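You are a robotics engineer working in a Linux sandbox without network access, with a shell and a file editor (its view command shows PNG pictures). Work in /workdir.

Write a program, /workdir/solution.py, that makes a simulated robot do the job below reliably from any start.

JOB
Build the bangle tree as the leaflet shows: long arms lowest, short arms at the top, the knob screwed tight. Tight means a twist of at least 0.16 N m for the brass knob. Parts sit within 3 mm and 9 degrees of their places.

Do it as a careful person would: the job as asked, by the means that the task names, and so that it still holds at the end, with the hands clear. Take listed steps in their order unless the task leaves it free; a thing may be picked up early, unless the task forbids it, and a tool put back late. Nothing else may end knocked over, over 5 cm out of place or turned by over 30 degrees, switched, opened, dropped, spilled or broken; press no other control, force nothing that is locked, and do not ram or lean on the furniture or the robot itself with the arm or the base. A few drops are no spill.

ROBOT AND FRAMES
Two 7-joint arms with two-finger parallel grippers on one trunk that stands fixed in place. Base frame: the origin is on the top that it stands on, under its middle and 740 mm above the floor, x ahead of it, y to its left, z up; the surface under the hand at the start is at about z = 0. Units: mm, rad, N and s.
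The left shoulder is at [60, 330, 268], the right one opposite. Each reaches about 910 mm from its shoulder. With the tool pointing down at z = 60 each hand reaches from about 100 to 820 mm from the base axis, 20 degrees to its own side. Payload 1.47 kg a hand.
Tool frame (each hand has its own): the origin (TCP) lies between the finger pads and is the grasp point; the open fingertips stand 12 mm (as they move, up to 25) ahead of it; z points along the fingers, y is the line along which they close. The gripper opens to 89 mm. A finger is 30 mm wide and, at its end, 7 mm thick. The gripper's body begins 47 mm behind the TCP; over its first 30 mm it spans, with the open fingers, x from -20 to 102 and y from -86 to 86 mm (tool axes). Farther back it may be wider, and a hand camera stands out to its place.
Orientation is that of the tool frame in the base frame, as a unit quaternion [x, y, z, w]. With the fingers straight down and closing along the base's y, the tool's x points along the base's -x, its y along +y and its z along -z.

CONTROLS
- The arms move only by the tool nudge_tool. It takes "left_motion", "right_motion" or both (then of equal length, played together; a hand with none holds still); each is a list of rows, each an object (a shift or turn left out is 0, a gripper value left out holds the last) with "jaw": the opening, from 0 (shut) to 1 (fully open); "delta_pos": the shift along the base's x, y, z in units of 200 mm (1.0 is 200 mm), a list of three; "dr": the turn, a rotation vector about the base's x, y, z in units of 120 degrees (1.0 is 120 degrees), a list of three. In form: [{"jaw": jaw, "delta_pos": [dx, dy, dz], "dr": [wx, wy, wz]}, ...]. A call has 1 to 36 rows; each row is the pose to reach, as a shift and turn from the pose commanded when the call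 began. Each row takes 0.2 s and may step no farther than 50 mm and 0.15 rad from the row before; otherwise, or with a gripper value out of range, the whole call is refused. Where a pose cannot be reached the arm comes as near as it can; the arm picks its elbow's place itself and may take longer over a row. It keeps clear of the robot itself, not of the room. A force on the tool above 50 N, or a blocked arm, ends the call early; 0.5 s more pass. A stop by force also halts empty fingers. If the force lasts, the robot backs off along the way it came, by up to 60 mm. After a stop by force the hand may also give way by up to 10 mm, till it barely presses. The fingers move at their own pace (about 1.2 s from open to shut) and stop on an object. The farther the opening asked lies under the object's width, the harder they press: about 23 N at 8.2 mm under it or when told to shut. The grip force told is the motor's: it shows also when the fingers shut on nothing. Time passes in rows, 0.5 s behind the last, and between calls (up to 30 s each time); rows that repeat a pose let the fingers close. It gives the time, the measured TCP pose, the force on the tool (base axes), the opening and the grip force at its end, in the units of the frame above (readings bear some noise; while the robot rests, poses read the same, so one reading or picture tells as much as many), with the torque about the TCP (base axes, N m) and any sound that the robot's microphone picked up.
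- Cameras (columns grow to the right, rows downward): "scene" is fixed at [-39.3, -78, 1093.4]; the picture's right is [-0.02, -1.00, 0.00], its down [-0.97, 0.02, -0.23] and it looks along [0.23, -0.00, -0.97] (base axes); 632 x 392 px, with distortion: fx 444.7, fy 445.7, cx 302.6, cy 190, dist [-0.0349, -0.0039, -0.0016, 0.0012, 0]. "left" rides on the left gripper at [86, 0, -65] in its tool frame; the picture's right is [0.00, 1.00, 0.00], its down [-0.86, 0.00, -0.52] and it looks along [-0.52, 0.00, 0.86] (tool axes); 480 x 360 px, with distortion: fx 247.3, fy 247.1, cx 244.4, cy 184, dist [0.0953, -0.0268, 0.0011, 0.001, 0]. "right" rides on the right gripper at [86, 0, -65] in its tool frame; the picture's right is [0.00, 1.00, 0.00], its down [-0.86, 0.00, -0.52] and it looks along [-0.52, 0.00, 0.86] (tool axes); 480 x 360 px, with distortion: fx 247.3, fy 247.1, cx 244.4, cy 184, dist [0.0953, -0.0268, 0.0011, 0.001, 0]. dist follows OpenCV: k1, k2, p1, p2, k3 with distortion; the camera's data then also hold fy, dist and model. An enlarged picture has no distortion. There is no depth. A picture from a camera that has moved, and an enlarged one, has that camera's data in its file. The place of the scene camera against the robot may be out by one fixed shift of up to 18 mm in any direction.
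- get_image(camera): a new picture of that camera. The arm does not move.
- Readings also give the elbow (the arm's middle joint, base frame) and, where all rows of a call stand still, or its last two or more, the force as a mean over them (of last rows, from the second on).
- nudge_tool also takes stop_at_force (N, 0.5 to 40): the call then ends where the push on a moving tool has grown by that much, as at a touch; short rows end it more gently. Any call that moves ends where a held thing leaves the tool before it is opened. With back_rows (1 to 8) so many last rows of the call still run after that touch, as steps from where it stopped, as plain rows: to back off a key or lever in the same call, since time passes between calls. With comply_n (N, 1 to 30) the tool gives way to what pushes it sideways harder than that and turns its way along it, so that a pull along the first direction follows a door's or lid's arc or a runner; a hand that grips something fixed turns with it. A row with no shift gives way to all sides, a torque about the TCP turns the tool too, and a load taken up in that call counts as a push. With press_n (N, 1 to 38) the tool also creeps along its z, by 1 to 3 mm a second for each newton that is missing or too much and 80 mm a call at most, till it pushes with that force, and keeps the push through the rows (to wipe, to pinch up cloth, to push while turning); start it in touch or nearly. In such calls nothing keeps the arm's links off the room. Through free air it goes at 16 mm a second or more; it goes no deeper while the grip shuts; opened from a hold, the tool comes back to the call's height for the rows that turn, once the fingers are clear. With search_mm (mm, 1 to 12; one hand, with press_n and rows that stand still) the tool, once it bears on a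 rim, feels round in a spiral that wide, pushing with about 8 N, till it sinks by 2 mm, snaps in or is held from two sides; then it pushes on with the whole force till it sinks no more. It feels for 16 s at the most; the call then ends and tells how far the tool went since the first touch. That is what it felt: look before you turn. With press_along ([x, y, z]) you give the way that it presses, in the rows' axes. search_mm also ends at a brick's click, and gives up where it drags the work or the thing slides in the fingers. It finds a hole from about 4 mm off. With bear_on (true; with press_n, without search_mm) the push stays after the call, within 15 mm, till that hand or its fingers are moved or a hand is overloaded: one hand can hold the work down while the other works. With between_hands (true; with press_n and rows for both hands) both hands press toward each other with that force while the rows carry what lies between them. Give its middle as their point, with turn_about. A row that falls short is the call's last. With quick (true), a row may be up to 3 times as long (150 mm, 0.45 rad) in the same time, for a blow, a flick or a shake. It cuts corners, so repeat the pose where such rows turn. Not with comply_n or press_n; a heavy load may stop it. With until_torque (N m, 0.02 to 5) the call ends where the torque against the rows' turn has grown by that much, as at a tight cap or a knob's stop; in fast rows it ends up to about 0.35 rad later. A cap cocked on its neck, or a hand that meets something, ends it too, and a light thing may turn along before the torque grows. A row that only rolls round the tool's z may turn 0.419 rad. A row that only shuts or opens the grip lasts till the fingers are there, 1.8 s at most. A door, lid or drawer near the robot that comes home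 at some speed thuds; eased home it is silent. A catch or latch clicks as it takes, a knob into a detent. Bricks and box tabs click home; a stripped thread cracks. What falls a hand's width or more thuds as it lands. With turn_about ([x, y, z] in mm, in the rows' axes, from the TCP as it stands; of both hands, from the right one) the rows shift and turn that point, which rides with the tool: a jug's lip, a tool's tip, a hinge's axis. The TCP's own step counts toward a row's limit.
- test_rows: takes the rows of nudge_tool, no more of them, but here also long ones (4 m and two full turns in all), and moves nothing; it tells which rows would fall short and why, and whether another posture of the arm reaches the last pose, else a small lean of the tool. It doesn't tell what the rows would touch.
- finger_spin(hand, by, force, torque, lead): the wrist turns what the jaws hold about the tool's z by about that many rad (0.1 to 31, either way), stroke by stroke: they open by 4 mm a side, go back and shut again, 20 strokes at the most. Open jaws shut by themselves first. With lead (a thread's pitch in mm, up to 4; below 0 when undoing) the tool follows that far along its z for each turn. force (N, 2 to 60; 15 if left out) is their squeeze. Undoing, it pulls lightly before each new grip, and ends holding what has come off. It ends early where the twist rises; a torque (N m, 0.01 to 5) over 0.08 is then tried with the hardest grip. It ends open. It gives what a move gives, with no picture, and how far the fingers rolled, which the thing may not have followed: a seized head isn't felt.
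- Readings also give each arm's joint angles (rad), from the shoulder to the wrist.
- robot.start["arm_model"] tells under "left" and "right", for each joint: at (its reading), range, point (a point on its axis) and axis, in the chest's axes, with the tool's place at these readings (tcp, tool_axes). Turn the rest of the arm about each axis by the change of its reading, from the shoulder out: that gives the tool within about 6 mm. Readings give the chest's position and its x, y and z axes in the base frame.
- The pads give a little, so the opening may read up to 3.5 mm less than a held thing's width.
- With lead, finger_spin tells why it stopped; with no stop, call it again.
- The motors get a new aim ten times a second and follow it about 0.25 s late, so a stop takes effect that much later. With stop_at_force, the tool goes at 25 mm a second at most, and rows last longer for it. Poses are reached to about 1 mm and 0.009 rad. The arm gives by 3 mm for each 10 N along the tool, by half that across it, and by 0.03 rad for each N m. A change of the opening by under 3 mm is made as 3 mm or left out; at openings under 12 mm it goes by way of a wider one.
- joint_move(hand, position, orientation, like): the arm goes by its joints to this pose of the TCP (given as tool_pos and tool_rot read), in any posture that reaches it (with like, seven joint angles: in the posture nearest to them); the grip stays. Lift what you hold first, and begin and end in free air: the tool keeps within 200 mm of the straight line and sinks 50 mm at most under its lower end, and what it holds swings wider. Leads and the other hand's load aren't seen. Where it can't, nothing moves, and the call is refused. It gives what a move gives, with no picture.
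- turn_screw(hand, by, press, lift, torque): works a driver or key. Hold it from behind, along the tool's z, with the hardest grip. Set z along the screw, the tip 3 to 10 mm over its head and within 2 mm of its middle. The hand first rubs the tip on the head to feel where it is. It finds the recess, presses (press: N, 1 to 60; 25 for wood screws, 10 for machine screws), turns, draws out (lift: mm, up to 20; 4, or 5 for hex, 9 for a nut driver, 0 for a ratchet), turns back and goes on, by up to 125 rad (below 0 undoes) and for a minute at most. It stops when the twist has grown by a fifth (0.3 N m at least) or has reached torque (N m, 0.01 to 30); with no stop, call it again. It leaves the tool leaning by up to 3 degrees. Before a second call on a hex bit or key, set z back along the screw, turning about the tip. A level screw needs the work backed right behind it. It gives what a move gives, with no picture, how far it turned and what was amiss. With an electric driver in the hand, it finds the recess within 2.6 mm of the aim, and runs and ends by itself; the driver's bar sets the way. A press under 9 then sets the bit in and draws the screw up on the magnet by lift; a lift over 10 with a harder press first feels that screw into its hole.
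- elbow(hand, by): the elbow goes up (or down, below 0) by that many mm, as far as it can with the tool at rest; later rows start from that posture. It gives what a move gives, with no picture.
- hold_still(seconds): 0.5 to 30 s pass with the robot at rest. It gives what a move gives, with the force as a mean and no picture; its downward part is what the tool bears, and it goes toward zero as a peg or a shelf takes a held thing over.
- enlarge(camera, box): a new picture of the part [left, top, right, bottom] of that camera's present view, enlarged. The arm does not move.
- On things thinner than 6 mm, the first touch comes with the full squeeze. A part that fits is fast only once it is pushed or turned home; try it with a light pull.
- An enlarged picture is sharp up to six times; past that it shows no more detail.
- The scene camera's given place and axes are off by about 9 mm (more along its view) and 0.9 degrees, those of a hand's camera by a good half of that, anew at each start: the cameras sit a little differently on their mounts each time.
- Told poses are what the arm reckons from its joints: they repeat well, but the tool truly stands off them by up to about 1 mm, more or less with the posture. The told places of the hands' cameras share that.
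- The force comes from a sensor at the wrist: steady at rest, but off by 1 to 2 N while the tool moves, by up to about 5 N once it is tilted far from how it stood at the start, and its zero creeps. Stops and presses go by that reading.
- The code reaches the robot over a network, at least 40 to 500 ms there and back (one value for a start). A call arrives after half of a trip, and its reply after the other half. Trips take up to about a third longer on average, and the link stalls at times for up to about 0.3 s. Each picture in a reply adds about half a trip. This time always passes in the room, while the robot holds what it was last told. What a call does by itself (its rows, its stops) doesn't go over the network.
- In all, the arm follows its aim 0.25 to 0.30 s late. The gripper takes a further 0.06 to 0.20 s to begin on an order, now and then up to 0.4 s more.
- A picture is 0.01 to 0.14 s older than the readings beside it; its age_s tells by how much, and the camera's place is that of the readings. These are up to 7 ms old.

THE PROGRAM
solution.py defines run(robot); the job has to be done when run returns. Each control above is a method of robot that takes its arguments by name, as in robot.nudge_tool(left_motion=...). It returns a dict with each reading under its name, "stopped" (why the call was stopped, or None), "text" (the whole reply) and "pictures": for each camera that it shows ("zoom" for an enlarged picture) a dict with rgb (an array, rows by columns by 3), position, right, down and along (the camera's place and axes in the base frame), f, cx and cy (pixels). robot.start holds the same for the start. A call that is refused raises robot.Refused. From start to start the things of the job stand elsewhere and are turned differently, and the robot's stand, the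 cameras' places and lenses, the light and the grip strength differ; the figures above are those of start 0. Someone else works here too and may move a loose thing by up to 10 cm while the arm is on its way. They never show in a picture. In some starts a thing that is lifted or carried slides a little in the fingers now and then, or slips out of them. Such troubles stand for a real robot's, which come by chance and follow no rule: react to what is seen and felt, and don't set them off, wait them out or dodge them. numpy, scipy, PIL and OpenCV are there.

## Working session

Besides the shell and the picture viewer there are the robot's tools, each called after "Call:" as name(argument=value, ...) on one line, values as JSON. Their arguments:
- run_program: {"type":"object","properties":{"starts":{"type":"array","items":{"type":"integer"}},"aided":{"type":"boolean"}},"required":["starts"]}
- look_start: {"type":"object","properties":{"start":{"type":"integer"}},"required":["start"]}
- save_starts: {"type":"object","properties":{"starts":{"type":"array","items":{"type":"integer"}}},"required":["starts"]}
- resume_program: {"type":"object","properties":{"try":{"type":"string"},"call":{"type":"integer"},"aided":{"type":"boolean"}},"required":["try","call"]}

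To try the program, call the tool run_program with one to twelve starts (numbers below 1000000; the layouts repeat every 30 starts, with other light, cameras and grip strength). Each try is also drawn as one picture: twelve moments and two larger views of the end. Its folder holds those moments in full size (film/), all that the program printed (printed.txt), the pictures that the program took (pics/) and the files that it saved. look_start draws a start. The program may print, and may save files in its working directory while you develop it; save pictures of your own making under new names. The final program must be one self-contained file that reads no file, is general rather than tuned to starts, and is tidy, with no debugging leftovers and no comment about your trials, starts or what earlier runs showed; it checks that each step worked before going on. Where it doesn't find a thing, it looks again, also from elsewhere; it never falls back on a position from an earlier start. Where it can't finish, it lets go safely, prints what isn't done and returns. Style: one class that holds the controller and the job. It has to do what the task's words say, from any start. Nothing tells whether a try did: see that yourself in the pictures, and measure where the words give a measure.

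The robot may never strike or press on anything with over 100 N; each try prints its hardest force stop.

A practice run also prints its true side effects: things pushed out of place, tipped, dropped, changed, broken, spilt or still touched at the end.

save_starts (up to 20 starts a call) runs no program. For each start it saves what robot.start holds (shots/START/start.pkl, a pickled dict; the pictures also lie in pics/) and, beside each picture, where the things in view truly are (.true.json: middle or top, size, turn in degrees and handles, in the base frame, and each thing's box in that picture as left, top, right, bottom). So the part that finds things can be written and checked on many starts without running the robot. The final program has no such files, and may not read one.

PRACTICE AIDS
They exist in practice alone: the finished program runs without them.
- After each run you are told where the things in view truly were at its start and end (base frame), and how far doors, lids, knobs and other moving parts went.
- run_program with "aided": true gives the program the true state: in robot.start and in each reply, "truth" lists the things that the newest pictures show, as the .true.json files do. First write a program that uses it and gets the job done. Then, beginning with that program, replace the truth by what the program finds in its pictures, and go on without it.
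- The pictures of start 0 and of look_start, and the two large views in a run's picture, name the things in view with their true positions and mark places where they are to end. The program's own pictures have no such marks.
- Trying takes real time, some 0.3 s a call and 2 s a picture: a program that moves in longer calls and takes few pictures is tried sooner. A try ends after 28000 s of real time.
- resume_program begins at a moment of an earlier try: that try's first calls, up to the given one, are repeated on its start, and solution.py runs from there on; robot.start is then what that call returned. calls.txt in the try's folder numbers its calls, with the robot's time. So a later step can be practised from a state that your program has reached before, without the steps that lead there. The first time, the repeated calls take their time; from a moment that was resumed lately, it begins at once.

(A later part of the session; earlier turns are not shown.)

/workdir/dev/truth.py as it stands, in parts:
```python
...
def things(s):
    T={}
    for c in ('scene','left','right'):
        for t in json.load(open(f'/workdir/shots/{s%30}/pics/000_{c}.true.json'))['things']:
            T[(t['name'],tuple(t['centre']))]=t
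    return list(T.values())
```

```bash
cd /workdir; cat dev/src/c_fit.py dev/src/d_find.py
```

```text
# ------------------------------------------------------------------ measuring in pictures

def project(view, points):
    """Pixels of base-frame points, and their distance along the view."""
    local = (points - view.frame[:3, 3]) @ view.frame[:3, :3]
    depth = np.maximum(local[..., 2], 1e-3)
    return local[..., :2] / depth[..., None] * view.f + view.centre, depth


def on_plane(view, pixels, height):
    """Where the rays through these pixels meet the level plane at that height."""
    flat = (np.asarray(pixels, float) - view.centre) / view.f
    rays = np.concatenate([flat, np.ones_like(flat[..., :1])], -1) @ view.frame[:3, :3].T
    eye = view.frame[:3, 3]
    return eye + rays * ((height - eye[2]) / np.minimum(rays[..., 2:], -1e-3))


def lookup(image, pixels):
    pixels = pixels.astype(np.float32)
    return cv2.remap(image, pixels[..., 0], pixels[..., 1], cv2.INTER_LINEAR, borderMode=cv2.BORDER_CONSTANT)


def edge_field(view, blur):
    """Per pixel the colour gradient in doubled-angle form, and its square; with the level of mere grain."""
    if blur not in view.fields:
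        smooth = cv2.GaussianBlur(np.log(view.rgb.astype(np.float32) + 12), (0, 0), blur)
        gx, gy = (cv2.Sobel(smooth, -1, dx, 1 - dx, ksize=1) * blur / 2 for dx in (1, 0))
        xx, yy, xy = (gx * gx).sum(2), (gy * gy).sum(2), (gx * gy).sum(2)
        grain = min(5 * np.percentile(xx + yy, 40), 4e-4) + 4e-5
        view.fields[blur] = np.dstack([xx - yy, 2 * xy, xx + yy]), grain
    return view.fields[blur]


def hidden(points, eye, bodies, margin):
    """Which points have one of the convex bodies, grown by margin, between them and the eye."""
    result = np.zeros(len(points), bool)
    for planes in bodies:
        outside = points @ planes[:, :3].T + planes[:, 3] - margin
        rate = (eye - points) @ planes[:, :3].T
        crossing = -outside / np.where(np.abs(rate) < 1e-9, 1e-9, rate)
        enter = np.where(rate < -1e-9, crossing, 0).max(1)
        leave = np.where(rate >= -1e-9, crossing, 1).min(1)
        result |= np.maximum(enter, 0) < np.minimum(leave, 1)
    return result


def visible_edges(view, model, frame, blockers=(), whole=False):
    """The model's edge points that the view shows (base frame), and their normals in the picture."""
    eye = carry(inv(frame), view.frame[:3, 3])
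    points, tangents = [model.points], [model.tangents]
    for radius, low, high in model.tubes:
        if norm(eye[:2]) > radius + 1:
            heights = np.arange(low + model.spacing / 2, high, model.spacing)
            for side in (-1, 1):
                angle = np.arctan2(eye[1], eye[0]) + side * np.arccos(radius / norm(eye[:2]))
                points.append(radius * np.array([np.cos(angle), np.sin(angle), 0]) + heights[:, None] * UP)
                tangents.append(np.tile(UP, (len(heights), 1)))
    points, tangents = np.vstack(points), np.vstack(tangents)
    keep = ~hidden(points, eye, model.bodies, -0.15)
    points, tangents = carry(frame, points[keep]), tangents[keep] @ frame[:3, :3].T
    pixels, depth = project(view, points)
    along = project(view, points + 0.1 * tangents)[0] - pixels
    length = norm(along, axis=1)
    keep = (length * depth > 0.035 * view.f) & (depth > 20)
    if not whole:
        keep &= ((pixels > 3) & (pixels < np.array(view.rgb.shape[1::-1]) - 4)).all(1)
    for bodies, place in [*view.blockers, *blockers]:
        back = inv(place)
        keep[keep] = ~hidden(carry(back, points[keep]), carry(back, view.frame[:3, 3]), bodies, 0.6)
    return points[keep], along[keep, ::-1] * (1, -1) / length[keep, None]


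def doubled(normals):
    return np.c_[normals[:, 0] ** 2 - normals[:, 1] ** 2, 2 * normals[:, 0] * normals[:, 1]]


def search(view, model, frames, reach, axes=((1, 0, 0), (0, 1, 0)), blockers=()):
    """The best of these poses, each also shifted by up to `reach` along two axes, and its score."""
    pixel = project(view, frames[0][:3, 3])[1] / view.f
    step = max(pixel, reach / 12)
    field, grain = edge_field(view, max(0.8, round(0.7 * step / pixel)))
    field = field[..., :2] / (field[..., 2:] + 2 * grain)
    ticks = np.arange(-int(reach / step), int(reach / step) + 1) * step
    shifts = np.array(list(product(ticks, ticks))) @ np.array(axes, float)
    best = (frames[0], -1.0)
    for frame in frames:
        points, normals = visible_edges(view, model, frame, blockers)
        if len(points) > 10:
            every = len(points) // 150 + 1
            seen = lookup(field, project(view, points[::every] + shifts[:, None])[0])
            scores = np.einsum("spc,pc->s", seen, doubled(normals[::every])) / (seen.shape[1] + 5)
            if scores.max() > best[1]:
                best = (shifted(frame, shifts[scores.argmax()]), scores.max())
    return best


def edge_offsets(view, points, normals, width):
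    """For each point the offset in pixels to the likeliest edge along its normal, and a weight for it."""
    field, grain = edge_field(view, 0.8)
    ticks = np.arange(-np.ceil(2.5 * width) - 1, np.ceil(2.5 * width) + 1.5, 0.5)
    seen = lookup(field, project(view, points)[0][:, None] + ticks[:, None] * normals[:, None])
    across = np.einsum("psc,pc->ps", seen[..., :2], doubled(normals))
    across = cv2.GaussianBlur(np.sqrt(np.maximum(across, 0)), (5, 1), 1.0)
    before, here, after = across[:, :-2], across[:, 1:-1], across[:, 2:]
    is_edge = (here > before) & (here >= after) & (here ** 2 > 0.5 * seen[:, 1:-1, 2])
    offsets = ticks[1:-1] + 0.25 * (after - before) / np.maximum(2 * here - before - after, 1e-9)
    weights = np.where(is_edge, here ** 2 / (here ** 2 + grain) * np.exp(-0.5 * (offsets / width) ** 2), 0)
    pick = np.arange(len(points)), (weights * here ** 0.3).argmax(1)
    return np.where(weights[pick] > 0, offsets[pick], 0), weights[pick]


def fit(views, model, frame, spread, prior=None, blockers=(), width=1.5):
    """Lays the model's edges on those of the pictures, from up to about `width` mm off.

    `spread` gives the standard deviations (mm, rad; the model's axes) about the prior pose. The result
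    holds the pose, the share of the edges that was found, their number and the pose's information matrix.
    """
    prior = frame if prior is None else prior
    stiffness = np.diag(1 / np.array(spread, float) ** 2)
    for width in np.geomspace(width, 0.1, 9):
        information, pull, found = np.zeros((6, 6)), np.zeros(6), []
        for view in views:
            points, normals = visible_edges(view, model, frame, blockers)
            if len(points) < 6:
                continue
            pixels, depth = project(view, points)
            pixel = depth.mean() / view.f
            offsets, weights = edge_offsets(view, points, normals, max(width / pixel, 0.9))
            sight = np.c_[normals, -((pixels - view.centre) * normals).sum(1) / view.f] * (view.f / depth[:, None])
            sight = sight @ view.frame[:3, :3].T @ frame[:3, :3]
            slopes = np.c_[sight, np.cross(carry(inv(frame), points), sight)]
            scale = 0.15 / max(0.3, 0.07 / pixel, 0.3 * width / pixel) ** 2
            information += scale * (slopes.T * weights) @ slopes
            pull += scale * slopes.T @ (weights * offsets)
            found += list((weights > 0.2) & (np.abs(offsets) < max(1.0, 0.2 / pixel)))
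        error = to_vector(inv(prior) @ frame)
        frame = frame @ from_vector(np.linalg.solve(information + stiffness, pull - stiffness @ error))
    return Record(frame=frame, share=np.mean(found) if found else 0.0, count=int(np.sum(found)), information=information)


# ------------------------------------------------------------------ finding things

KINDS = {
    "foot": Record(shape=foot_shape(), colour="white", rings=((74.7,), 15.6), turns=range(0, 90, 15), count=1),
    "dish": Record(shape=dish_shape(), colour="white", rings=((56.0,), 13.0), turns=(0,), count=1),
    "spool": Record(shape=spool_shape(), colour="white", rings=((24.0, 7.0), 32.0), turns=(0,), count=2),
    "pale hub": Record(shape=hub_shape(0), colour="wood", rings=((29.0,), 22.0), turns=range(0, 90, 9), count=2),
    "dark hub": Record(shape=hub_shape(45), colour="dark", rings=((29.0,), 22.0), turns=range(0, 90, 9), count=1),
    "knob": Record(shape=knob_shape(), colour="brass", rings=((23.0,), 3.9), turns=(0,), count=1),
    "long arm": Record(shape=arm_shape(103), colour="green", rings=None, length=103, count=4),
    "medium arm": Record(shape=arm_shape(84), colour="pink", rings=None, length=84, count=4),
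    "short arm": Record(shape=arm_shape(65), colour="blue", rings=None, length=65, count=4),
}
ON_TABLE = (20, 20, 3, 0.01, 0.01, 0.3)


def tints(view):
    """Per pixel log(red / green), log(blue / green) and log(green), each less that of the table top."""
    if "tints" not in view.fields:
        logs = np.log(cv2.GaussianBlur(view.rgb.astype(np.float32), (0, 0), 0.8) + 4)
        result = np.dstack([logs[..., 0] - logs[..., 1], logs[..., 2] - logs[..., 1], logs[..., 1]])
        places = np.argwhere(np.ones(result.shape[:2], bool))[::7]
        pixels, wood = result[places[:, 0], places[:, 1]], np.array([0.22, -0.32, 0])
        near = np.where(on_plane(view, places[:, ::-1], 0)[:, 0] < 500, 1, 0.02)
        for width in (0.09, 0.07, 0.05, 0.04, 0.04):
            weights = near * np.exp(-0.5 * (norm(pixels[:, :2] - wood[:2], axis=1) / width) ** 2) + 1e-12
            wood = weights @ pixels / weights.sum()
        view.fields["tints"] = result - wood.astype(np.float32)
    return view.fields["tints"]


def colour_mask(view, colour):
    red, blue, light = np.moveaxis(tints(view), 2, 0)
    return {"green": (red < -0.22) & (blue < -0.2 - 1.1 * red) & (blue > -0.15),
            "blue": (red < -0.28) & (blue > 0.4),
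            "pink": (red > -0.06) & (red < 0.22) & (blue > 0.17) & (light > -0.55),
            "white": (red < -0.08) & (red > -0.4) & (blue > 0.15) & (light > -0.3),
            "brass": (blue < -0.15) & (red > -0.2),
            "dark": (blue > 0.05) & (red > -0.15) & (light < -0.2),
            "wood": np.hypot(red, blue) < 0.15}[colour]


def outline(view, kind, frame):
    """The pixels that a part covers."""
    mask = np.zeros(view.rgb.shape[:2], np.uint8)
    for corners in KINDS[kind].shape.pieces:
        pixels = project(view, carry(frame, corners))[0].clip(-2000, 2000)
        cv2.fillConvexPoly(mask, cv2.convexHull(np.round(pixels * 8).astype(np.int32)), 1, shift=3)
    return mask > 0


def ring_guesses(view, radii, height):
    """Places where circles of these radii show at that height."""
    scale, eye = 1.5, view.frame[:3, 3]
    rows, columns = view.rgb.shape[:2]
    span = on_plane(view, list(product((0, columns), (0, rows))), height)[:, :2].clip(eye[:2] - 550, eye[:2] + 550)
    xs, ys = (np.arange(low, high, scale) for low, high in zip(span.min(0), span.max(0)))
    grid = np.dstack([*np.meshgrid(xs, ys), np.full((len(ys), len(xs)), height)])
    pixels = project(view, grid)[0].astype(np.float32)
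    flat = cv2.remap(view.rgb, pixels, None, cv2.INTER_LINEAR, borderMode=cv2.BORDER_REPLICATE)
    field, grain = edge_field(Record(rgb=flat, fields={}), 1.0)
    field = field[..., :2] / (field[..., 2:] + 4 * grain)
    half = int(radii[0] / scale) + 3
    x, y = np.meshgrid(*[np.arange(-half, half + 1) * scale] * 2)
    kernel = sum(np.exp(-0.5 * ((np.hypot(x, y) - radius) / 1.2) ** 2) / radius for radius in radii)
    angle = 2 * np.arctan2(y, x)
    scores = sum(cv2.filter2D(field[..., i], -1, kernel * part / kernel.sum(), borderType=cv2.BORDER_CONSTANT)
                 for i, part in enumerate((np.cos(angle), np.sin(angle))))
    peaks = (scores == cv2.dilate(scores, np.ones((21, 21)))) & (scores > 0.25)
    return [pose((*place[:2], 0)) for place in grid[peaks][np.argsort(-scores[peaks])[:8]]]


def blob_guesses(view, colour, areas):
    """The middle and the long axis of each patch of that colour with an area (mm2) in that range."""
    count, labels = cv2.connectedComponents(colour_mask(view, colour).astype(np.uint8))
    guesses = []
    for label in np.flatnonzero(np.bincount(labels.ravel())[1:] > 25) + 1:
        points = on_plane(view, np.argwhere(labels == label)[:, ::-1], 12)
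        if areas[0] < len(points) * (project(view, points.mean(0))[1] / view.f) ** 2 < areas[1]:
            middle, sides, angle = cv2.minAreaRect(points[:, :2].astype(np.float32))
            guesses.append(pose((*middle, 0), angle + 90 * (sides[1] > sides[0])))
    return guesses


def looks_right(view, kind, frame):
    """Whether the picture has the part's colour there, wood around it, and for a spool its dark bore."""
    inside = outline(view, kind, frame)
    if inside.sum() < 40 or colour_mask(view, KINDS[kind].colour)[inside].mean() < 0.3:
        return False
    around = (cv2.dilate(inside.astype(np.uint8), np.ones((15, 15))) > 0) & ~inside
    if (colour_mask(view, "wood") & (tints(view)[..., 2] > -0.7))[around].mean() < 0.4:
        return False
    if kind != "spool":
        return True
    bore, face = (np.median(lookup(tints(view)[..., 2], project(view, carry(frame, ring(radius, 32)))[0][None]))
                  for radius in (3, 16))
    return bore < face - 0.15


def spot(view, kinds):
    """The parts of these kinds that a picture shows standing on the table."""
    found = []
    for kind in kinds:
        about = KINDS[kind]
        if about.rings:
            guesses, turns, reach = ring_guesses(view, *about.rings), about.turns, 3
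        else:
            guesses = blob_guesses(view, about.colour, (5 * about.length, 40 * about.length))
            turns, reach = [flip + turn for flip in (0, 180) for turn in range(-12, 13, 3)], 12
        for guess in guesses:
            inside = outline(view, kind, guess)
            if inside.sum() < 40 or colour_mask(view, about.colour)[inside].mean() < 0.15:
                continue
            frame, score = search(view, about.shape, [guess @ pose(yaw=turn) for turn in turns], reach)
            result = fit([view], about.shape, frame, ON_TABLE, width=2.5)
            share = result.count / max(len(visible_edges(view, about.shape, result.frame, whole=True)[0]), 1)
            if score > 0.45 and share > 0.45 and looks_right(view, kind, result.frame):
                found.append(Record(kind=kind, frame=levelled(result.frame), merit=score * share))
    return found


def levelled(frame):
    return pose((*frame[:2, 3], 0), heading(frame[:, 0]))


def merge(sightings):
    """One part for each cluster of sightings, the most convincing first."""
    parts = []
    for seen in sorted(sightings, key=lambda seen: -seen.merit):
        same = [part for part in parts if norm(part.frame[:2, 3] - seen.frame[:2, 3]) < 25]
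        if not same:
            parts.append(Record(**vars(seen)))
        elif same[0].kind == seen.kind:
            same[0].merit += 0.3 * seen.merit
    return sorted(parts, key=lambda part: -part.merit)
```

```bash
cd /workdir; cat dev/src/e_paths.py dev/src/f_room.py dev/lib.py dev/probe_head.py dev/t3.py
```

```text
# ------------------------------------------------------------------ paths

def tool_pose(place, yaw, lean=0.0):
    """Fingers down, the camera toward `yaw`, the gripper's body leaning toward the camera's side."""
    return pose(place, yaw, lean, 180)


def tool_yaw(tool):
    return heading(tool[:3, 1]) + 90


def between(a, b, share):
    turn = Rotation.from_matrix(b[:3, :3] @ a[:3, :3].T).as_rotvec()
    result = from_vector(np.r_[0, 0, 0, turn * share]) @ a
    result[:3, 3] = a[:3, 3] + (b[:3, 3] - a[:3, 3]) * share
    return result


def gap(a, b):
    """The distance and the angle between two poses."""
    step = to_vector(inv(a) @ b)
    return norm(step[:3]), norm(step[3:])


def polar(base, tool):
    """Radius, bearing, height and the camera's direction against that bearing, about an arm's base."""
    offset = tool[:2, 3] - base
    return np.array([norm(offset), heading(offset), tool[2, 3], wrap(tool_yaw(tool) - heading(offset))])


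def swing(base, a, b):
    """Poses from a to b that go round the arm's base and never turn the camera through the wrist's stop."""
    first, last = polar(base, a), polar(base, b)
    slants = [pose(yaw=-tool_yaw(tool)) @ shifted(tool, -tool[:3, 3]) for tool in (a, b)]
    count = int(max(abs(last - first) / (150, 20, 150, 60))) + 1
    poses = []
    for share in np.arange(1, count + 1) / count:
        radius, bearing, height, twist = first + (last - first) * share
        place = carry(pose((*base, height), bearing), (radius, 0, 0))
        poses.append(pose(place, bearing + twist) @ between(*slants, share))
    return poses


def paced(poses, stride):
    """Poses for one row each along a path, easing in and out."""
    lengths = [max(far / stride, angle / 0.13, 1e-6) for far, angle in map(gap, poses[:-1], poses[1:])]
    marks = np.r_[0, np.cumsum(lengths)]
    count = int(np.ceil(marks[-1])) + (2 if marks[-1] > 0.3 else 0)
    speeds = np.minimum(np.minimum(np.arange(count), np.arange(count)[::-1]) + 1, 3)
    places = np.interp(np.cumsum(speeds) / speeds.sum() * marks[-1], marks, np.arange(len(poses)))
    legs = np.minimum(places.astype(int), len(poses) - 2)
    return [between(poses[leg], poses[leg + 1], place - leg) for leg, place in zip(legs, places)]


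def as_rows(start, poses):
    return [{"delta_pos": ((goal[:3, 3] - start[:3, 3]) / 200).tolist(),
             "dr": (Rotation.from_matrix(goal[:3, :3] @ start[:3, :3].T).as_rotvec() / np.radians(120)).tolist()}
            for goal in poses]


# ------------------------------------------------------------------ what stands in the way

CELL, ORIGIN, GRID = 2.0, np.array([-240.0, -1260.0]), (570, 1050)
MARGINS = (2, 4, 8, 14)


def cells(points):
    index = np.round((points[..., :2] - ORIGIN) / CELL).astype(int).clip(0, np.array(GRID) - 1)
    return index[..., 0], index[..., 1]


def disc(radius):
    x, y = np.mgrid[-radius:radius + 1, -radius:radius + 1]
    return (np.hypot(x, y) <= radius + 0.3).astype(np.uint8)


def stamp(bodies):
    """A map of heights under convex bodies given by their corners."""
    heights = np.zeros(GRID, np.float32)
    for corners in sorted(bodies, key=lambda corners: corners[:, 2].max()):
        pixels = np.round((corners[:, 1::-1] - ORIGIN[::-1]) / CELL * 8).astype(np.int32)
        cv2.fillConvexPoly(heights, cv2.convexHull(pixels), float(corners[:, 2].max()), shift=3)
    return heights


def large_patches(mask, area):
    _, labels, sizes, _ = cv2.connectedComponentsWithStats(mask.astype(np.uint8), connectivity=4)
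    return np.isin(labels, 1 + np.flatnonzero(sizes[1:, cv2.CC_STAT_AREA] > area))


def bare_table(view, parts):
    """The pixels that show the table top, or parts of the job on it."""
    _, blue, light = np.moveaxis(tints(view), 2, 0)
    wood = colour_mask(view, "wood") & (blue < 0.07 - 0.2 * light) & (edge_field(view, 0.8)[0][..., 2] < 0.004)
    known = cv2.dilate(np.any([outline(view, part.kind, part.frame) for part in parts], 0).astype(np.uint8), disc(6))
    return large_patches(cv2.morphologyEx(wood | known, cv2.MORPH_OPEN, disc(3)), 2500)


def map_room(views, parts):
    """Heights of what is no part of the job, and where the table is bare. Boards lean back, the rest stands upright."""
    grid = np.dstack([*np.indices(GRID) * CELL + ORIGIN[:, None, None], np.zeros(GRID)])
    bare, seen = np.zeros(GRID, bool), np.zeros(GRID, bool)
    for view in views:
        pixels = project(view, grid)[0]
        bare |= lookup(bare_table(view, parts).astype(np.float32), pixels) > 0.9
        seen |= lookup(np.ones(view.rgb.shape[:2], np.float32), pixels) > 0.9
    top = np.argwhere(large_patches(bare, 15000))
    table = cv2.fillConvexPoly(np.zeros(GRID, np.uint8), cv2.convexHull(top[:, ::-1].astype(np.int32)), 1)
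    table = cv2.erode(table, disc(6)) > 0
    ahead = np.maximum.accumulate(table, 0) & (grid[..., 0] > 470)
    covered = (seen & ~bare & (table | ahead) & (grid[..., 0] > 160)).astype(np.uint8)
    covered = cv2.morphologyEx(covered, cv2.MORPH_OPEN, disc(6))
    boards = cv2.dilate(cv2.morphologyEx(covered, cv2.MORPH_OPEN, disc(30)), disc(14)) * covered * ahead
    rise = 2.0 * CELL * np.cumsum(np.maximum.accumulate(boards, 0), 0)
    heights = np.where(rise > 0, np.minimum(rise + 10, 300), 100 * covered)
    return heights.astype(np.float32), table & bare


def tip_lead(opening):
    """How far the fingertips stand ahead of the grasp point."""
    return np.interp(opening, (0, 8, 27, 58, 89), (24.0, 24.2, 23.8, 20.5, 11.6))


def finger_bodies(opening):
    """The two fingers as convex bodies in the tool frame: pad, backing and linkage."""
    inner, tip = opening / 2, tip_lead(opening)
    knee_y, knee_z = (np.interp(opening, (8, 27, 58, 89), values) for values in ((56, 64, 76, 87), (-38, -43, -54, -69)))
    finger = [box((-15.5, 15.5), (inner, inner + 7), (tip - 41, tip)),
              box((-8, 8), (inner + 7, inner + 13.5), (tip - 45, tip - 10)),
              box((-16, 16), (inner + 1, inner + 18), (tip - 37, -47)),
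              np.r_[box((-8, 8), (inner + 12,), (tip - 36,)), box((-8, 8), (40, knee_y), (knee_z + 3, knee_z - 15))]]
    return finger + [corners * (1, -1, 1) for corners in finger]


HAND_BODIES = [
    np.r_[box((-26, 26), (-50, 50), (-47,)), box((-37, 37), (-53, 53), (-150,))],
    box((-58, -30), (-25, 25), (-120, -82)),
    np.r_[box((35,), (-6, 6), (-128, -119)), box((82,), (-6, 6), (-97, -86))],
    np.array([(x, y, z) for y in (-14, 14) for x, z in ((75, -77), (98, -65), (110, -86), (92, -98))], float),
    drum(45, -200, -150),
]


def skin(bodies, spacing):
    """Points all over the surface of convex bodies."""
    points = []
    for corners in bodies:
        for a, b, c in corners[ConvexHull(corners).simplices]:
            count = int(max(norm(a - b), norm(b - c), norm(c - a)) / spacing) + 2
            u, v = np.tril_indices(count + 1)
            points.append(a + np.outer(u, b - a) / count + np.outer(v, c - b) / count)
    points = np.vstack(points)
    return points[np.unique(np.round(points / spacing * 1.3), axis=0, return_index=True)[1]]


@lru_cache(None)
def tool_skin(opening):
    return np.r_[skin(finger_bodies(opening), 4), skin(HAND_BODIES, 7), skin([drum(115, -290, -205)], 22)]


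def clearance(maps, points):
    """The widest of the margins that the points keep from everything, or 0."""
    index, kept = cells(points), 0
    for margin, heights in zip(MARGINS, maps):
        if (points[:, 2] < heights[index]).any():
            break
        kept = margin
    return kept


import glob,pickle,json,sys,time
sys.path.insert(0,'/workdir/dev')
for _f in sorted(glob.glob('/workdir/dev/src/*.py')): exec(compile(open(_f).read(),_f,'exec'))
np.set_printoptions(precision=2,suppress=True,linewidth=170)
def camT(p):
    T=np.eye(4); M=np.c_[p['right'],p['down'],p['along']]; u,_,v=np.linalg.svd(M); T[:3,:3]=u@v; T[:3,3]=p['position']; return T
def mkview(p,X=np.eye(4)):
    return Record(rgb=p['rgb'],f=p['f'],centre=np.array([p['cx'],p['cy']]),frame=camT(p)@X,told=camT(p),fields={},blockers=[])
def toolT(p,q):
    T=np.eye(4); T[:3,:3]=Rotation.from_quat(q).as_matrix(); T[:3,3]=p; return T
def draw(view,items,k=1,txt=None,blockers=()):
    im=cv2.resize(np.ascontiguousarray(view.rgb[:,:,::-1]),None,fx=k,fy=k,interpolation=cv2.INTER_CUBIC)
    for model,T in items:
        P,N=visible_edges(view,model,T,blockers)
        if not len(P): continue
        uv,z=project(view,P); o,w=edge_offsets(view,P,N,1.0)
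        for u,oo,ww in zip(uv,o,w):
            c=(0,255,0) if ww>0.2 and abs(oo)<max(1,0.2*view.f/z.mean()) else (0,0,255)
            cv2.circle(im,tuple(int(round(((x+0.5)*k-0.5)*16)) for x in u),16,c,-1,cv2.LINE_AA,4)
    if txt: cv2.putText(im,txt,(4,16),0,0.5,(0,255,255),1,cv2.LINE_AA)
    return im
def tile(ims,cols,out):
    H=max(i.shape[0] for i in ims); W=max(i.shape[1] for i in ims); T=[]
    for i in ims:
        c=np.zeros((H,W,3),np.uint8); c[:i.shape[0],:i.shape[1]]=i; T.append(c)
    while len(T)%cols: T.append(np.zeros_like(T[0]))
    cv2.imwrite(out,np.vstack([np.hstack(T[i:i+cols]) for i in range(0,len(T),cols)]))
import pickle
CAMERA = np.array([[0, -0.8562, -0.5166, 86.3], [1, 0, 0, 0], [0, -0.5166, 0.8562, -65.2], [0, 0, 0, 1.0]])
BASE={'left':np.array([60,330.]),'right':np.array([60,-330.])}
class P:
    def __init__(s,robot): s.robot=robot; s.o=robot.start; s.store={}
    def call(s,name,**kw):
        s.o=getattr(s.robot,name)(**kw); return s.o
    def tool(s,h):
        T=pose(s.o[h+'_tool_pos']); T[:3,:3]=Rotation.from_quat(s.o[h+'_tool_rot']).as_matrix(); return T
    def note(s,tag=''):
        print(tag,'|'.join(l for l in s.o['text'].split('\n') if not l.startswith(('left_','right_','chest'))))
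    def follow(s,h,poses,stride=42,jaw=None,**kw):
        rows=paced([s.tool(h)]+list(poses),stride); start=s.tool(h)
        for i in range(0,len(rows),22):
            r=as_rows(start,rows[i:i+22]); start=rows[i:i+22][-1]
            if jaw is not None: r[0]['jaw']=jaw
            s.call('nudge_tool',**{h+'_motion':r},**kw)
            if s.o['stopped']: s.note('STOP'); return False
        g=gap(s.tool(h),poses[-1])
        if g[0]>1.5: s.note(f'OFF {g}')
        return True
    def go(s,h,T,**kw): return s.follow(h,swing(BASE[h],s.tool(h),T),**kw)
    def home(s,h,bearing,r=400,z=380,twist=0):
        side=1 if h=='right' else -1
        T=tool_pose(carry(pose((*BASE[h],z),bearing),(r,0,0)),bearing+twist); t=s.o['time_s']
        like=[side*np.radians(bearing),-0.05,0,1.8,0,1.4,-side*np.radians(twist)]
        try: s.call('joint_move',hand=h,position=T[:3,3].tolist(),orientation=Rotation.from_matrix(T[:3,:3]).as_quat().tolist(),like=like)
        except s.robot.Refused as e: print('refused',e); return
        s.note('joint_move'); print(s.o['time_s']-t,gap(T,s.tool(h)),s.o[h+'_joint angles'])
    def grip(s,h,jaw):
        o=s.call('nudge_tool',**{h+'_motion':[{'jaw':jaw}]}); print('grip',h,jaw,o[h+'_opening'],o[h+'_finger_force'],o[h+'_contact_force'],o['stopped'])
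    def shot(s,h,name,corners,pad=12):
        v=Record(frame=s.tool(h)@CAMERA,f=247.3,centre=np.array([244.,184.]))
        uv,z=project(v,np.array(corners,float)); m=pad*247/z.mean(); lo,hi=uv.min(0)-m,uv.max(0)+m
        half=min(240,max(40,(hi-lo)[0]/2,(hi-lo)[1]/1.5))*np.array([1,.75]); c=np.clip((lo+hi)/2,half,np.array([480,360])-half)
        q=s.robot.enlarge(camera=h,box=np.r_[c-half,c+half].tolist())['pictures']['zoom']
        s.store[name]=(h,q,{k:v for k,v in s.o.items() if k!='pictures'})
    def save(s): pickle.dump(s.store,open('store.pkl','wb'))
def look_pose(target,dist,yaw,lean):
    T=tool_pose((0,0,0),yaw,lean); C=T@CAMERA
    return shifted(T,np.array(target,float)-C[:3,2]*dist-C[:3,3])
from lib import *
S=pickle.load(open('runs/011_start0/store.pkl','rb'))
CAMERA = np.array([[0, -0.8562, -0.5166, 86.3], [1, 0, 0, 0], [0, -0.5166, 0.8562, -65.2], [0, 0, 0, 1.0]])
m=foot_shape(); F=pose((303,-72,0),58); ims=[]
for h in('right','left'):
    obs=[]
    for k in range(8):
        _,q,o=S[f'foot_{h}_{k}']; v=mkview(q); tool=toolT(o[h+'_tool_pos'],o[h+'_tool_rot'])
        print('told mount',to_vector(inv(CAMERA)@inv(tool)@v.frame)*[1,1,1,57.3,57.3,57.3],end=' ')
        T1,sc=search(v,m,[F],20); r=fit([v],m,T1,[10,10,8,.02,.02,.1],width=4); r=fit([v],m,r.frame,[10,10,8,.02,.02,.1],width=1)
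        print(round(r.share,2),r.count,np.sqrt(np.diag(inv(r.information)))*[1,1,1,57.3,57.3,57.3])
        ims.append(draw(v,[(m,r.frame)])); obs.append((v.frame,tool@CAMERA,inv(v.frame)@r.frame,r.information))
    for which in(0,1):
        def res(x,raw=False):
            X=from_vector(x[:6]); G=pose((x[6],x[7],0),x[8]); out=[]
            for ob in obs:
                e=to_vector(inv(ob[which]@X@ob[2])@G)
                C=inv(ob[3])+np.diag(np.array([.3,.3,.3,.001,.001,.001])**2)
                out.append(e if raw else np.linalg.cholesky(inv(C)).T@e)
            return np.array(out) if raw else np.concatenate(out)
        s=least_squares(res,np.r_[np.zeros(6),303,-72,58]); print(h,which,s.cost,s.x*[1,1,1,57.3,57.3,57.3,1,1,1],np.sqrt(np.diag(inv(s.jac.T@s.jac)))*[1,1,1,57.3,57.3,57.3,1,1,1])
        print(res(s.x,True)*[1,1,1,57.3,57.3,57.3])
tile(ims[:8],4,'pics/a.png')
```

View /workdir/start0/pics/000_scene.png

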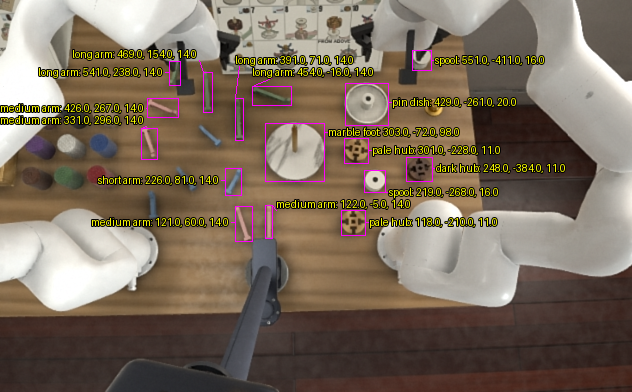

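```bash
cd /workdir; cat dev/t6.py dev/t4.py dev/truth.py dev/p1.py dev/lay.py; ls pics | head -50; ls runs; python3 -c "
import sys; sys.path.insert(0,'dev')
import truth
for t in truth.things(0): print(t)
"
```

```text
from lib import *
def showmap(H,table,parts):
    im=cv2.applyColorMap((np.sqrt(H/300).clip(0,1)*255).astype(np.uint8),cv2.COLORMAP_JET); im[H==0]=90; im[table>0]=255
    S=stamp([carry(p.frame,c) for p in parts for c in KINDS[p.kind].shape.pieces]); im[S>0]=(0,0,0)
    return np.ascontiguousarray(im[::-1,::-1][60:500,150:950])
if __name__=='__main__':
  ims=[]
  for s in (0,4,7,19,9,12):
    V=[mkview(q) for i,(h,q,o) in enumerate(pickle.load(open(f'runs/010_start{s}/views.pkl','rb'))) if i not in(4,5,6)]
    parts=merge([c for v in V for c in spot(v,KINDS)]); t=time.time()
    print(s,{k:[round(float(p.merit),1) for p in parts if p.kind==k] for k in KINDS})
    H,table=map_room(V,parts); print(time.time()-t); ims.append(showmap(H,table,parts))
  ims+=[np.hstack([V[i].rgb[:,:400,::-1]//2+(bare_table(V[i],parts)*127).astype(np.uint8)[:,:400,None] for i in j]) for j in((1,2),(4,5))]
  tile([cv2.resize(i,None,fx=.7,fy=.7,interpolation=cv2.INTER_AREA) for i in ims[:6]],3,'pics/a.png'); t=time.time(); print(tool_skin(22).shape,time.time()-t)
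from lib import *
from truth import things
nm={'marble foot':'foot','pin dish':'dish'}
rows=[]; t0=time.time(); nv=0
for s in (0,4,7,9,12,19):
    TT=things(s)
    for i,(h,q,o) in enumerate(pickle.load(open(f'runs/010_start{s}/views.pkl','rb'))):
        if i in(4,5,6): continue
        v=mkview(q); nv+=1
        for c in spot(v,KINDS):
            ok=[t for t in TT if nm.get(t['name'],t['name'])==c.kind and norm(np.array(t['centre'][:2])-c.frame[:2,3])<22]
            e=wrap(heading(c.frame[:,0])-ok[0]['yaw'],360 if 'arm' in c.kind else 90) if ok and ('arm' in c.kind or 'hub' in c.kind) else 0
            rows.append((c.kind,bool(ok) and abs(e)<8,round(c.score,2),round(c.share,2),round(c.colour,2),s,i,c.frame[:2,3].round().tolist(),round(e)))
print((time.time()-t0)/nv); pickle.dump(rows,open('/tmp/rows.pkl','wb'))
import matplotlib; matplotlib.use('Agg'); import matplotlib.pyplot as plt
f,ax=plt.subplots(3,3,figsize=(15,11))
for a,k in zip(ax.ravel(),KINDS):
    for ok,m in((True,'o'),(False,'x')):
        R=[r for r in rows if r[0]==k and r[1]==ok]; a.scatter([r[2] for r in R],[r[3] for r in R],c=[r[4] for r in R],marker=m,vmin=0,vmax=1,cmap='jet')
    a.set_title(k); a.set_xlim(0,1); a.set_ylim(0,1.05); a.grid()
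plt.tight_layout(); plt.savefig('pics/a.png')
import json
def things(s):
    T={}
    for c in ('scene','left','right'):
        for t in json.load(open(f'/workdir/shots/{s%30}/pics/000_{c}.true.json'))['things']:
            T[(t['name'],tuple(t['centre']))]=t
    return list(T.values())
def run(robot):
    p=P(robot)
    for h in('left','right'):
        T=p.tool(h); T[2,3]=380; p.follow(h,[T])
    p.home('left',70); p.home('right',-10)
    def views(h,name,model,T,vs,zc=None):
        C=carry(T,model.corners); c=(C.min(0)+C.max(0))/2
        b=heading(c[:2]-BASE[h])
        for k,(tw,lean,d) in enumerate(vs):
            G=look_pose(c,d,b+tw,lean)
            if G[2,3]<235 or p.tool(h)[2,3]<235:
                A=p.tool(h); A[2,3]=max(A[2,3],zc); p.follow(h,[A]); B=G.copy(); B[2,3]=max(G[2,3],zc); p.go(h,B); p.follow(h,[G])
            else: p.go(h,G)
            p.shot(h,f'{name}_{h}_{k}',C); print(name,k,G[:3,3].round(),p.o[h+'_joint angles'],np.round(gap(G,p.tool(h)),4))
    F=pose((303,-72,0),58)
    V=[(0,-25,330),(0,0,330),(70,5,330),(140,-10,330),(70,-30,300),(-70,-30,300),(-70,5,330),(-140,-10,330)]
    views('right','foot',foot_shape(),F,V,260)
    V=[(0,-10,230),(100,12,260),(-100,0,230)]
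    views('right','dish',dish_shape(),pose((429,-261,0)),V,260)
    views('right','knob',knob_shape(),pose((411,-435,0)),[(0,-10,200),(-50,25,230),(-100,0,200)],200)
    views('right','dark',hub_shape(45),pose((248,-384,0),7),[(0,-10,200),(-50,25,230),(-100,0,200)],200)
    views('right','spool',spool_shape(),pose((219,-268,0)),[(0,-10,200),(-50,25,230),(-100,0,200)],200)
    T=p.tool('right'); T[2,3]=380; p.follow('right',[T])
    p.home('right',-80); p.home('left',0)
    V=[(0,-25,330),(0,0,330),(70,5,330),(140,-10,330),(70,-30,300),(-70,-30,300),(-70,5,330),(-140,-10,330)]
    views('left','foot',foot_shape(),F,V,260)
    V=[(0,-10,220),(90,10,260),(-150,10,240),(-70,0,230)]
    views('left','long',arm_shape(103),pose((469,154,0),4),V,260)
    views('left','med',arm_shape(84),pose((426,267,0),-115),V,260)
    views('left','short',arm_shape(65),pose((226,81,0),-29),[(-20,-10,220),(90,10,260),(150,0,240)],260)
    p.save()
import json,numpy as np,cv2,pickle
ims=[]
for s in range(30):
    T={}
    for c in ('scene','left','right'):
        for t in json.load(open(f'shots/{s}/pics/000_{c}.true.json'))['things']:
            T[(t['name'],tuple(t['centre']))]=t
    d=pickle.load(open(f'shots/{s}/start.pkl','rb'))
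    im=np.full((250,400,3),255,np.uint8); k=0.25
    P=lambda x,y:(int(200-y*k),int(215-x*k))
    for y in(330,-330): cv2.circle(im,P(60,y),int(63*k),(0,0,0),1)
    cv2.circle(im,P(0,0),int(50*k),(0,0,0),1)
    for h in('left','right'): cv2.drawMarker(im,P(*d[h+'_tool_pos'][:2]),(0,0,255),0,8)
    names=[]
    for (n,c),t in T.items():
        names.append(n)
        col={'long arm':(0,150,0),'medium arm':(150,100,255),'short arm':(255,100,0),'pale hub':(50,180,230),'dark hub':(0,0,90)}.get(n,(120,120,120))
        if 'arm' in n:
            a=np.radians(t['yaw']); L=t['size'][0]/2
            cv2.line(im,P(c[0]-L*np.cos(a),c[1]-L*np.sin(a)),P(c[0]+L*np.cos(a),c[1]+L*np.sin(a)),col,2)
            cv2.circle(im,P(c[0]-L*np.cos(a),c[1]-L*np.sin(a)),2,(0,0,0),-1)
        else: cv2.circle(im,P(*c[:2]),int(t['size'][0]/2*k),col,-1 if 'foot' not in n else 2)
    cv2.putText(im,str(s),(3,15),0,0.5,(0,0,0)); cv2.rectangle(im,(0,0),(399,249),(0,0,0))
    ims.append(im)
    f=[t for t in T.values() if 'foot' in t['name']][0]
    print(s,len(T),f['centre'],f['yaw'],f['size'],{n:names.count(n) for n in set(names) if n not in('long arm','medium arm','pale hub','spool','marble foot','pin dish','dark hub')}, set(tuple(t['size']) for t in T.values()), set(t['tilt'] for t in T.values()),set(t['foot_top_z'][0] for t in T.values()))
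cv2.imwrite('pics/lay0.png',np.vstack([np.hstack(ims[i:i+4]) for i in range(0,16,4)]))
ims+=[ims[0]*0]*2
cv2.imwrite('pics/lay1.png',np.vstack([np.hstack(ims[i:i+4]) for i in range(16,32,4)]))
a.png
b.png
c.png
lay0.png
lay1.png
leaf.png
mont0.png
mont1.png
mont2.png
002_start1
004_start0
005_start0
006_start0
007_start0
008_start0
009_start0
010_start0
010_start12
010_start19
010_start4
010_start7
010_start9
011_start0
{'name': 'marble foot', 'centre': [303.0, -72.0, 98.0], 'size': [150.0, 150.0, 196.0], 'yaw': 58.0, 'tilt': 0, 'foot_top_z': [0.0, 196.0], 'box': [326, -8, 502, 94]}
{'name': 'pin dish', 'centre': [429.0, -261.0, 20.0], 'size': [112.0, 112.0, 40.0], 'yaw': 165.0, 'tilt': 0, 'foot_top_z': [0.0, 40.0], 'box': [214, 91, 281, 159]}
{'name': 'pale hub', 'centre': [118.0, -210.0, 11.0], 'size': [58.0, 58.0, 22.0], 'yaw': 179.0, 'tilt': 0, 'foot_top_z': [0.0, 22.0]}
{'name': 'long arm', 'centre': [454.0, -16.0, 14.0], 'size': [103.0, 16.0, 28.0], 'yaw': -113.0, 'tilt': 0, 'foot_top_z': [0.0, 29.0], 'box': [365, 125, 425, 157]}
{'name': 'long arm', 'centre': [391.0, 71.0, 14.0], 'size': [103.0, 16.0, 28.0], 'yaw': 3.0, 'tilt': 0, 'foot_top_z': [0.0, 29.0], 'box': [450, 58, 493, 135]}
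{'name': 'long arm', 'centre': [469.0, 154.0, 14.0], 'size': [103.0, 16.0, 28.0], 'yaw': 4.0, 'tilt': 0, 'foot_top_z': [0.0, 29.0], 'box': [481, 130, 499, 178]}
{'name': 'long arm', 'centre': [541.0, 238.0, 14.0], 'size': [103.0, 16.0, 28.0], 'yaw': 171.0, 'tilt': 0, 'foot_top_z': [0.0, 29.0]}
{'name': 'spool', 'centre': [551.0, -411.0, 16.0], 'size': [48.0, 48.0, 32.0], 'yaw': -8.0, 'tilt': 0, 'foot_top_z': [0.0, 32.0], 'box': [154, 176, 185, 207]}
{'name': 'dark hub', 'centre': [248.0, -384.0, 11.0], 'size': [58.0, 58.0, 22.0], 'yaw': 7.0, 'tilt': 0, 'foot_top_z': [0.0, 22.0], 'box': [128, -3, 175, 16]}
{'name': 'medium arm', 'centre': [426.0, 267.0, 14.0], 'size': [84.0, 16.0, 28.0], 'yaw': -115.0, 'tilt': 0, 'foot_top_z': [0.0, 29.0]}
{'name': 'medium arm', 'centre': [331.0, 296.0, 14.0], 'size': [84.0, 16.0, 28.0], 'yaw': -159.0, 'tilt': 0, 'foot_top_z': [0.0, 29.0]}
{'name': 'medium arm', 'centre': [122.0, -5.0, 14.0], 'size': [84.0, 16.0, 28.0], 'yaw': -1.0, 'tilt': 0, 'foot_top_z': [0.0, 29.0]}
{'name': 'medium arm', 'centre': [121.0, 60.0, 14.0], 'size': [84.0, 16.0, 28.0], 'yaw': 18.0, 'tilt': 0, 'foot_top_z': [0.0, 29.0]}
{'name': 'spool', 'centre': [219.0, -268.0, 16.0], 'size': [48.0, 48.0, 32.0], 'yaw': -12.0, 'tilt': 0, 'foot_top_z': [0.0, 32.0]}
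{'name': 'pale hub', 'centre': [301.0, -228.0, 11.0], 'size': [58.0, 58.0, 22.0], 'yaw': 79.0, 'tilt': 0, 'foot_top_z': [0.0, 22.0], 'box': [250, 9, 294, 61]}
{'name': 'short arm', 'centre': [226.0, 81.0, 14.0], 'size': [65.0, 16.0, 28.0], 'yaw': -29.0, 'tilt': 0, 'foot_top_z': [0.0, 29.0]}
```

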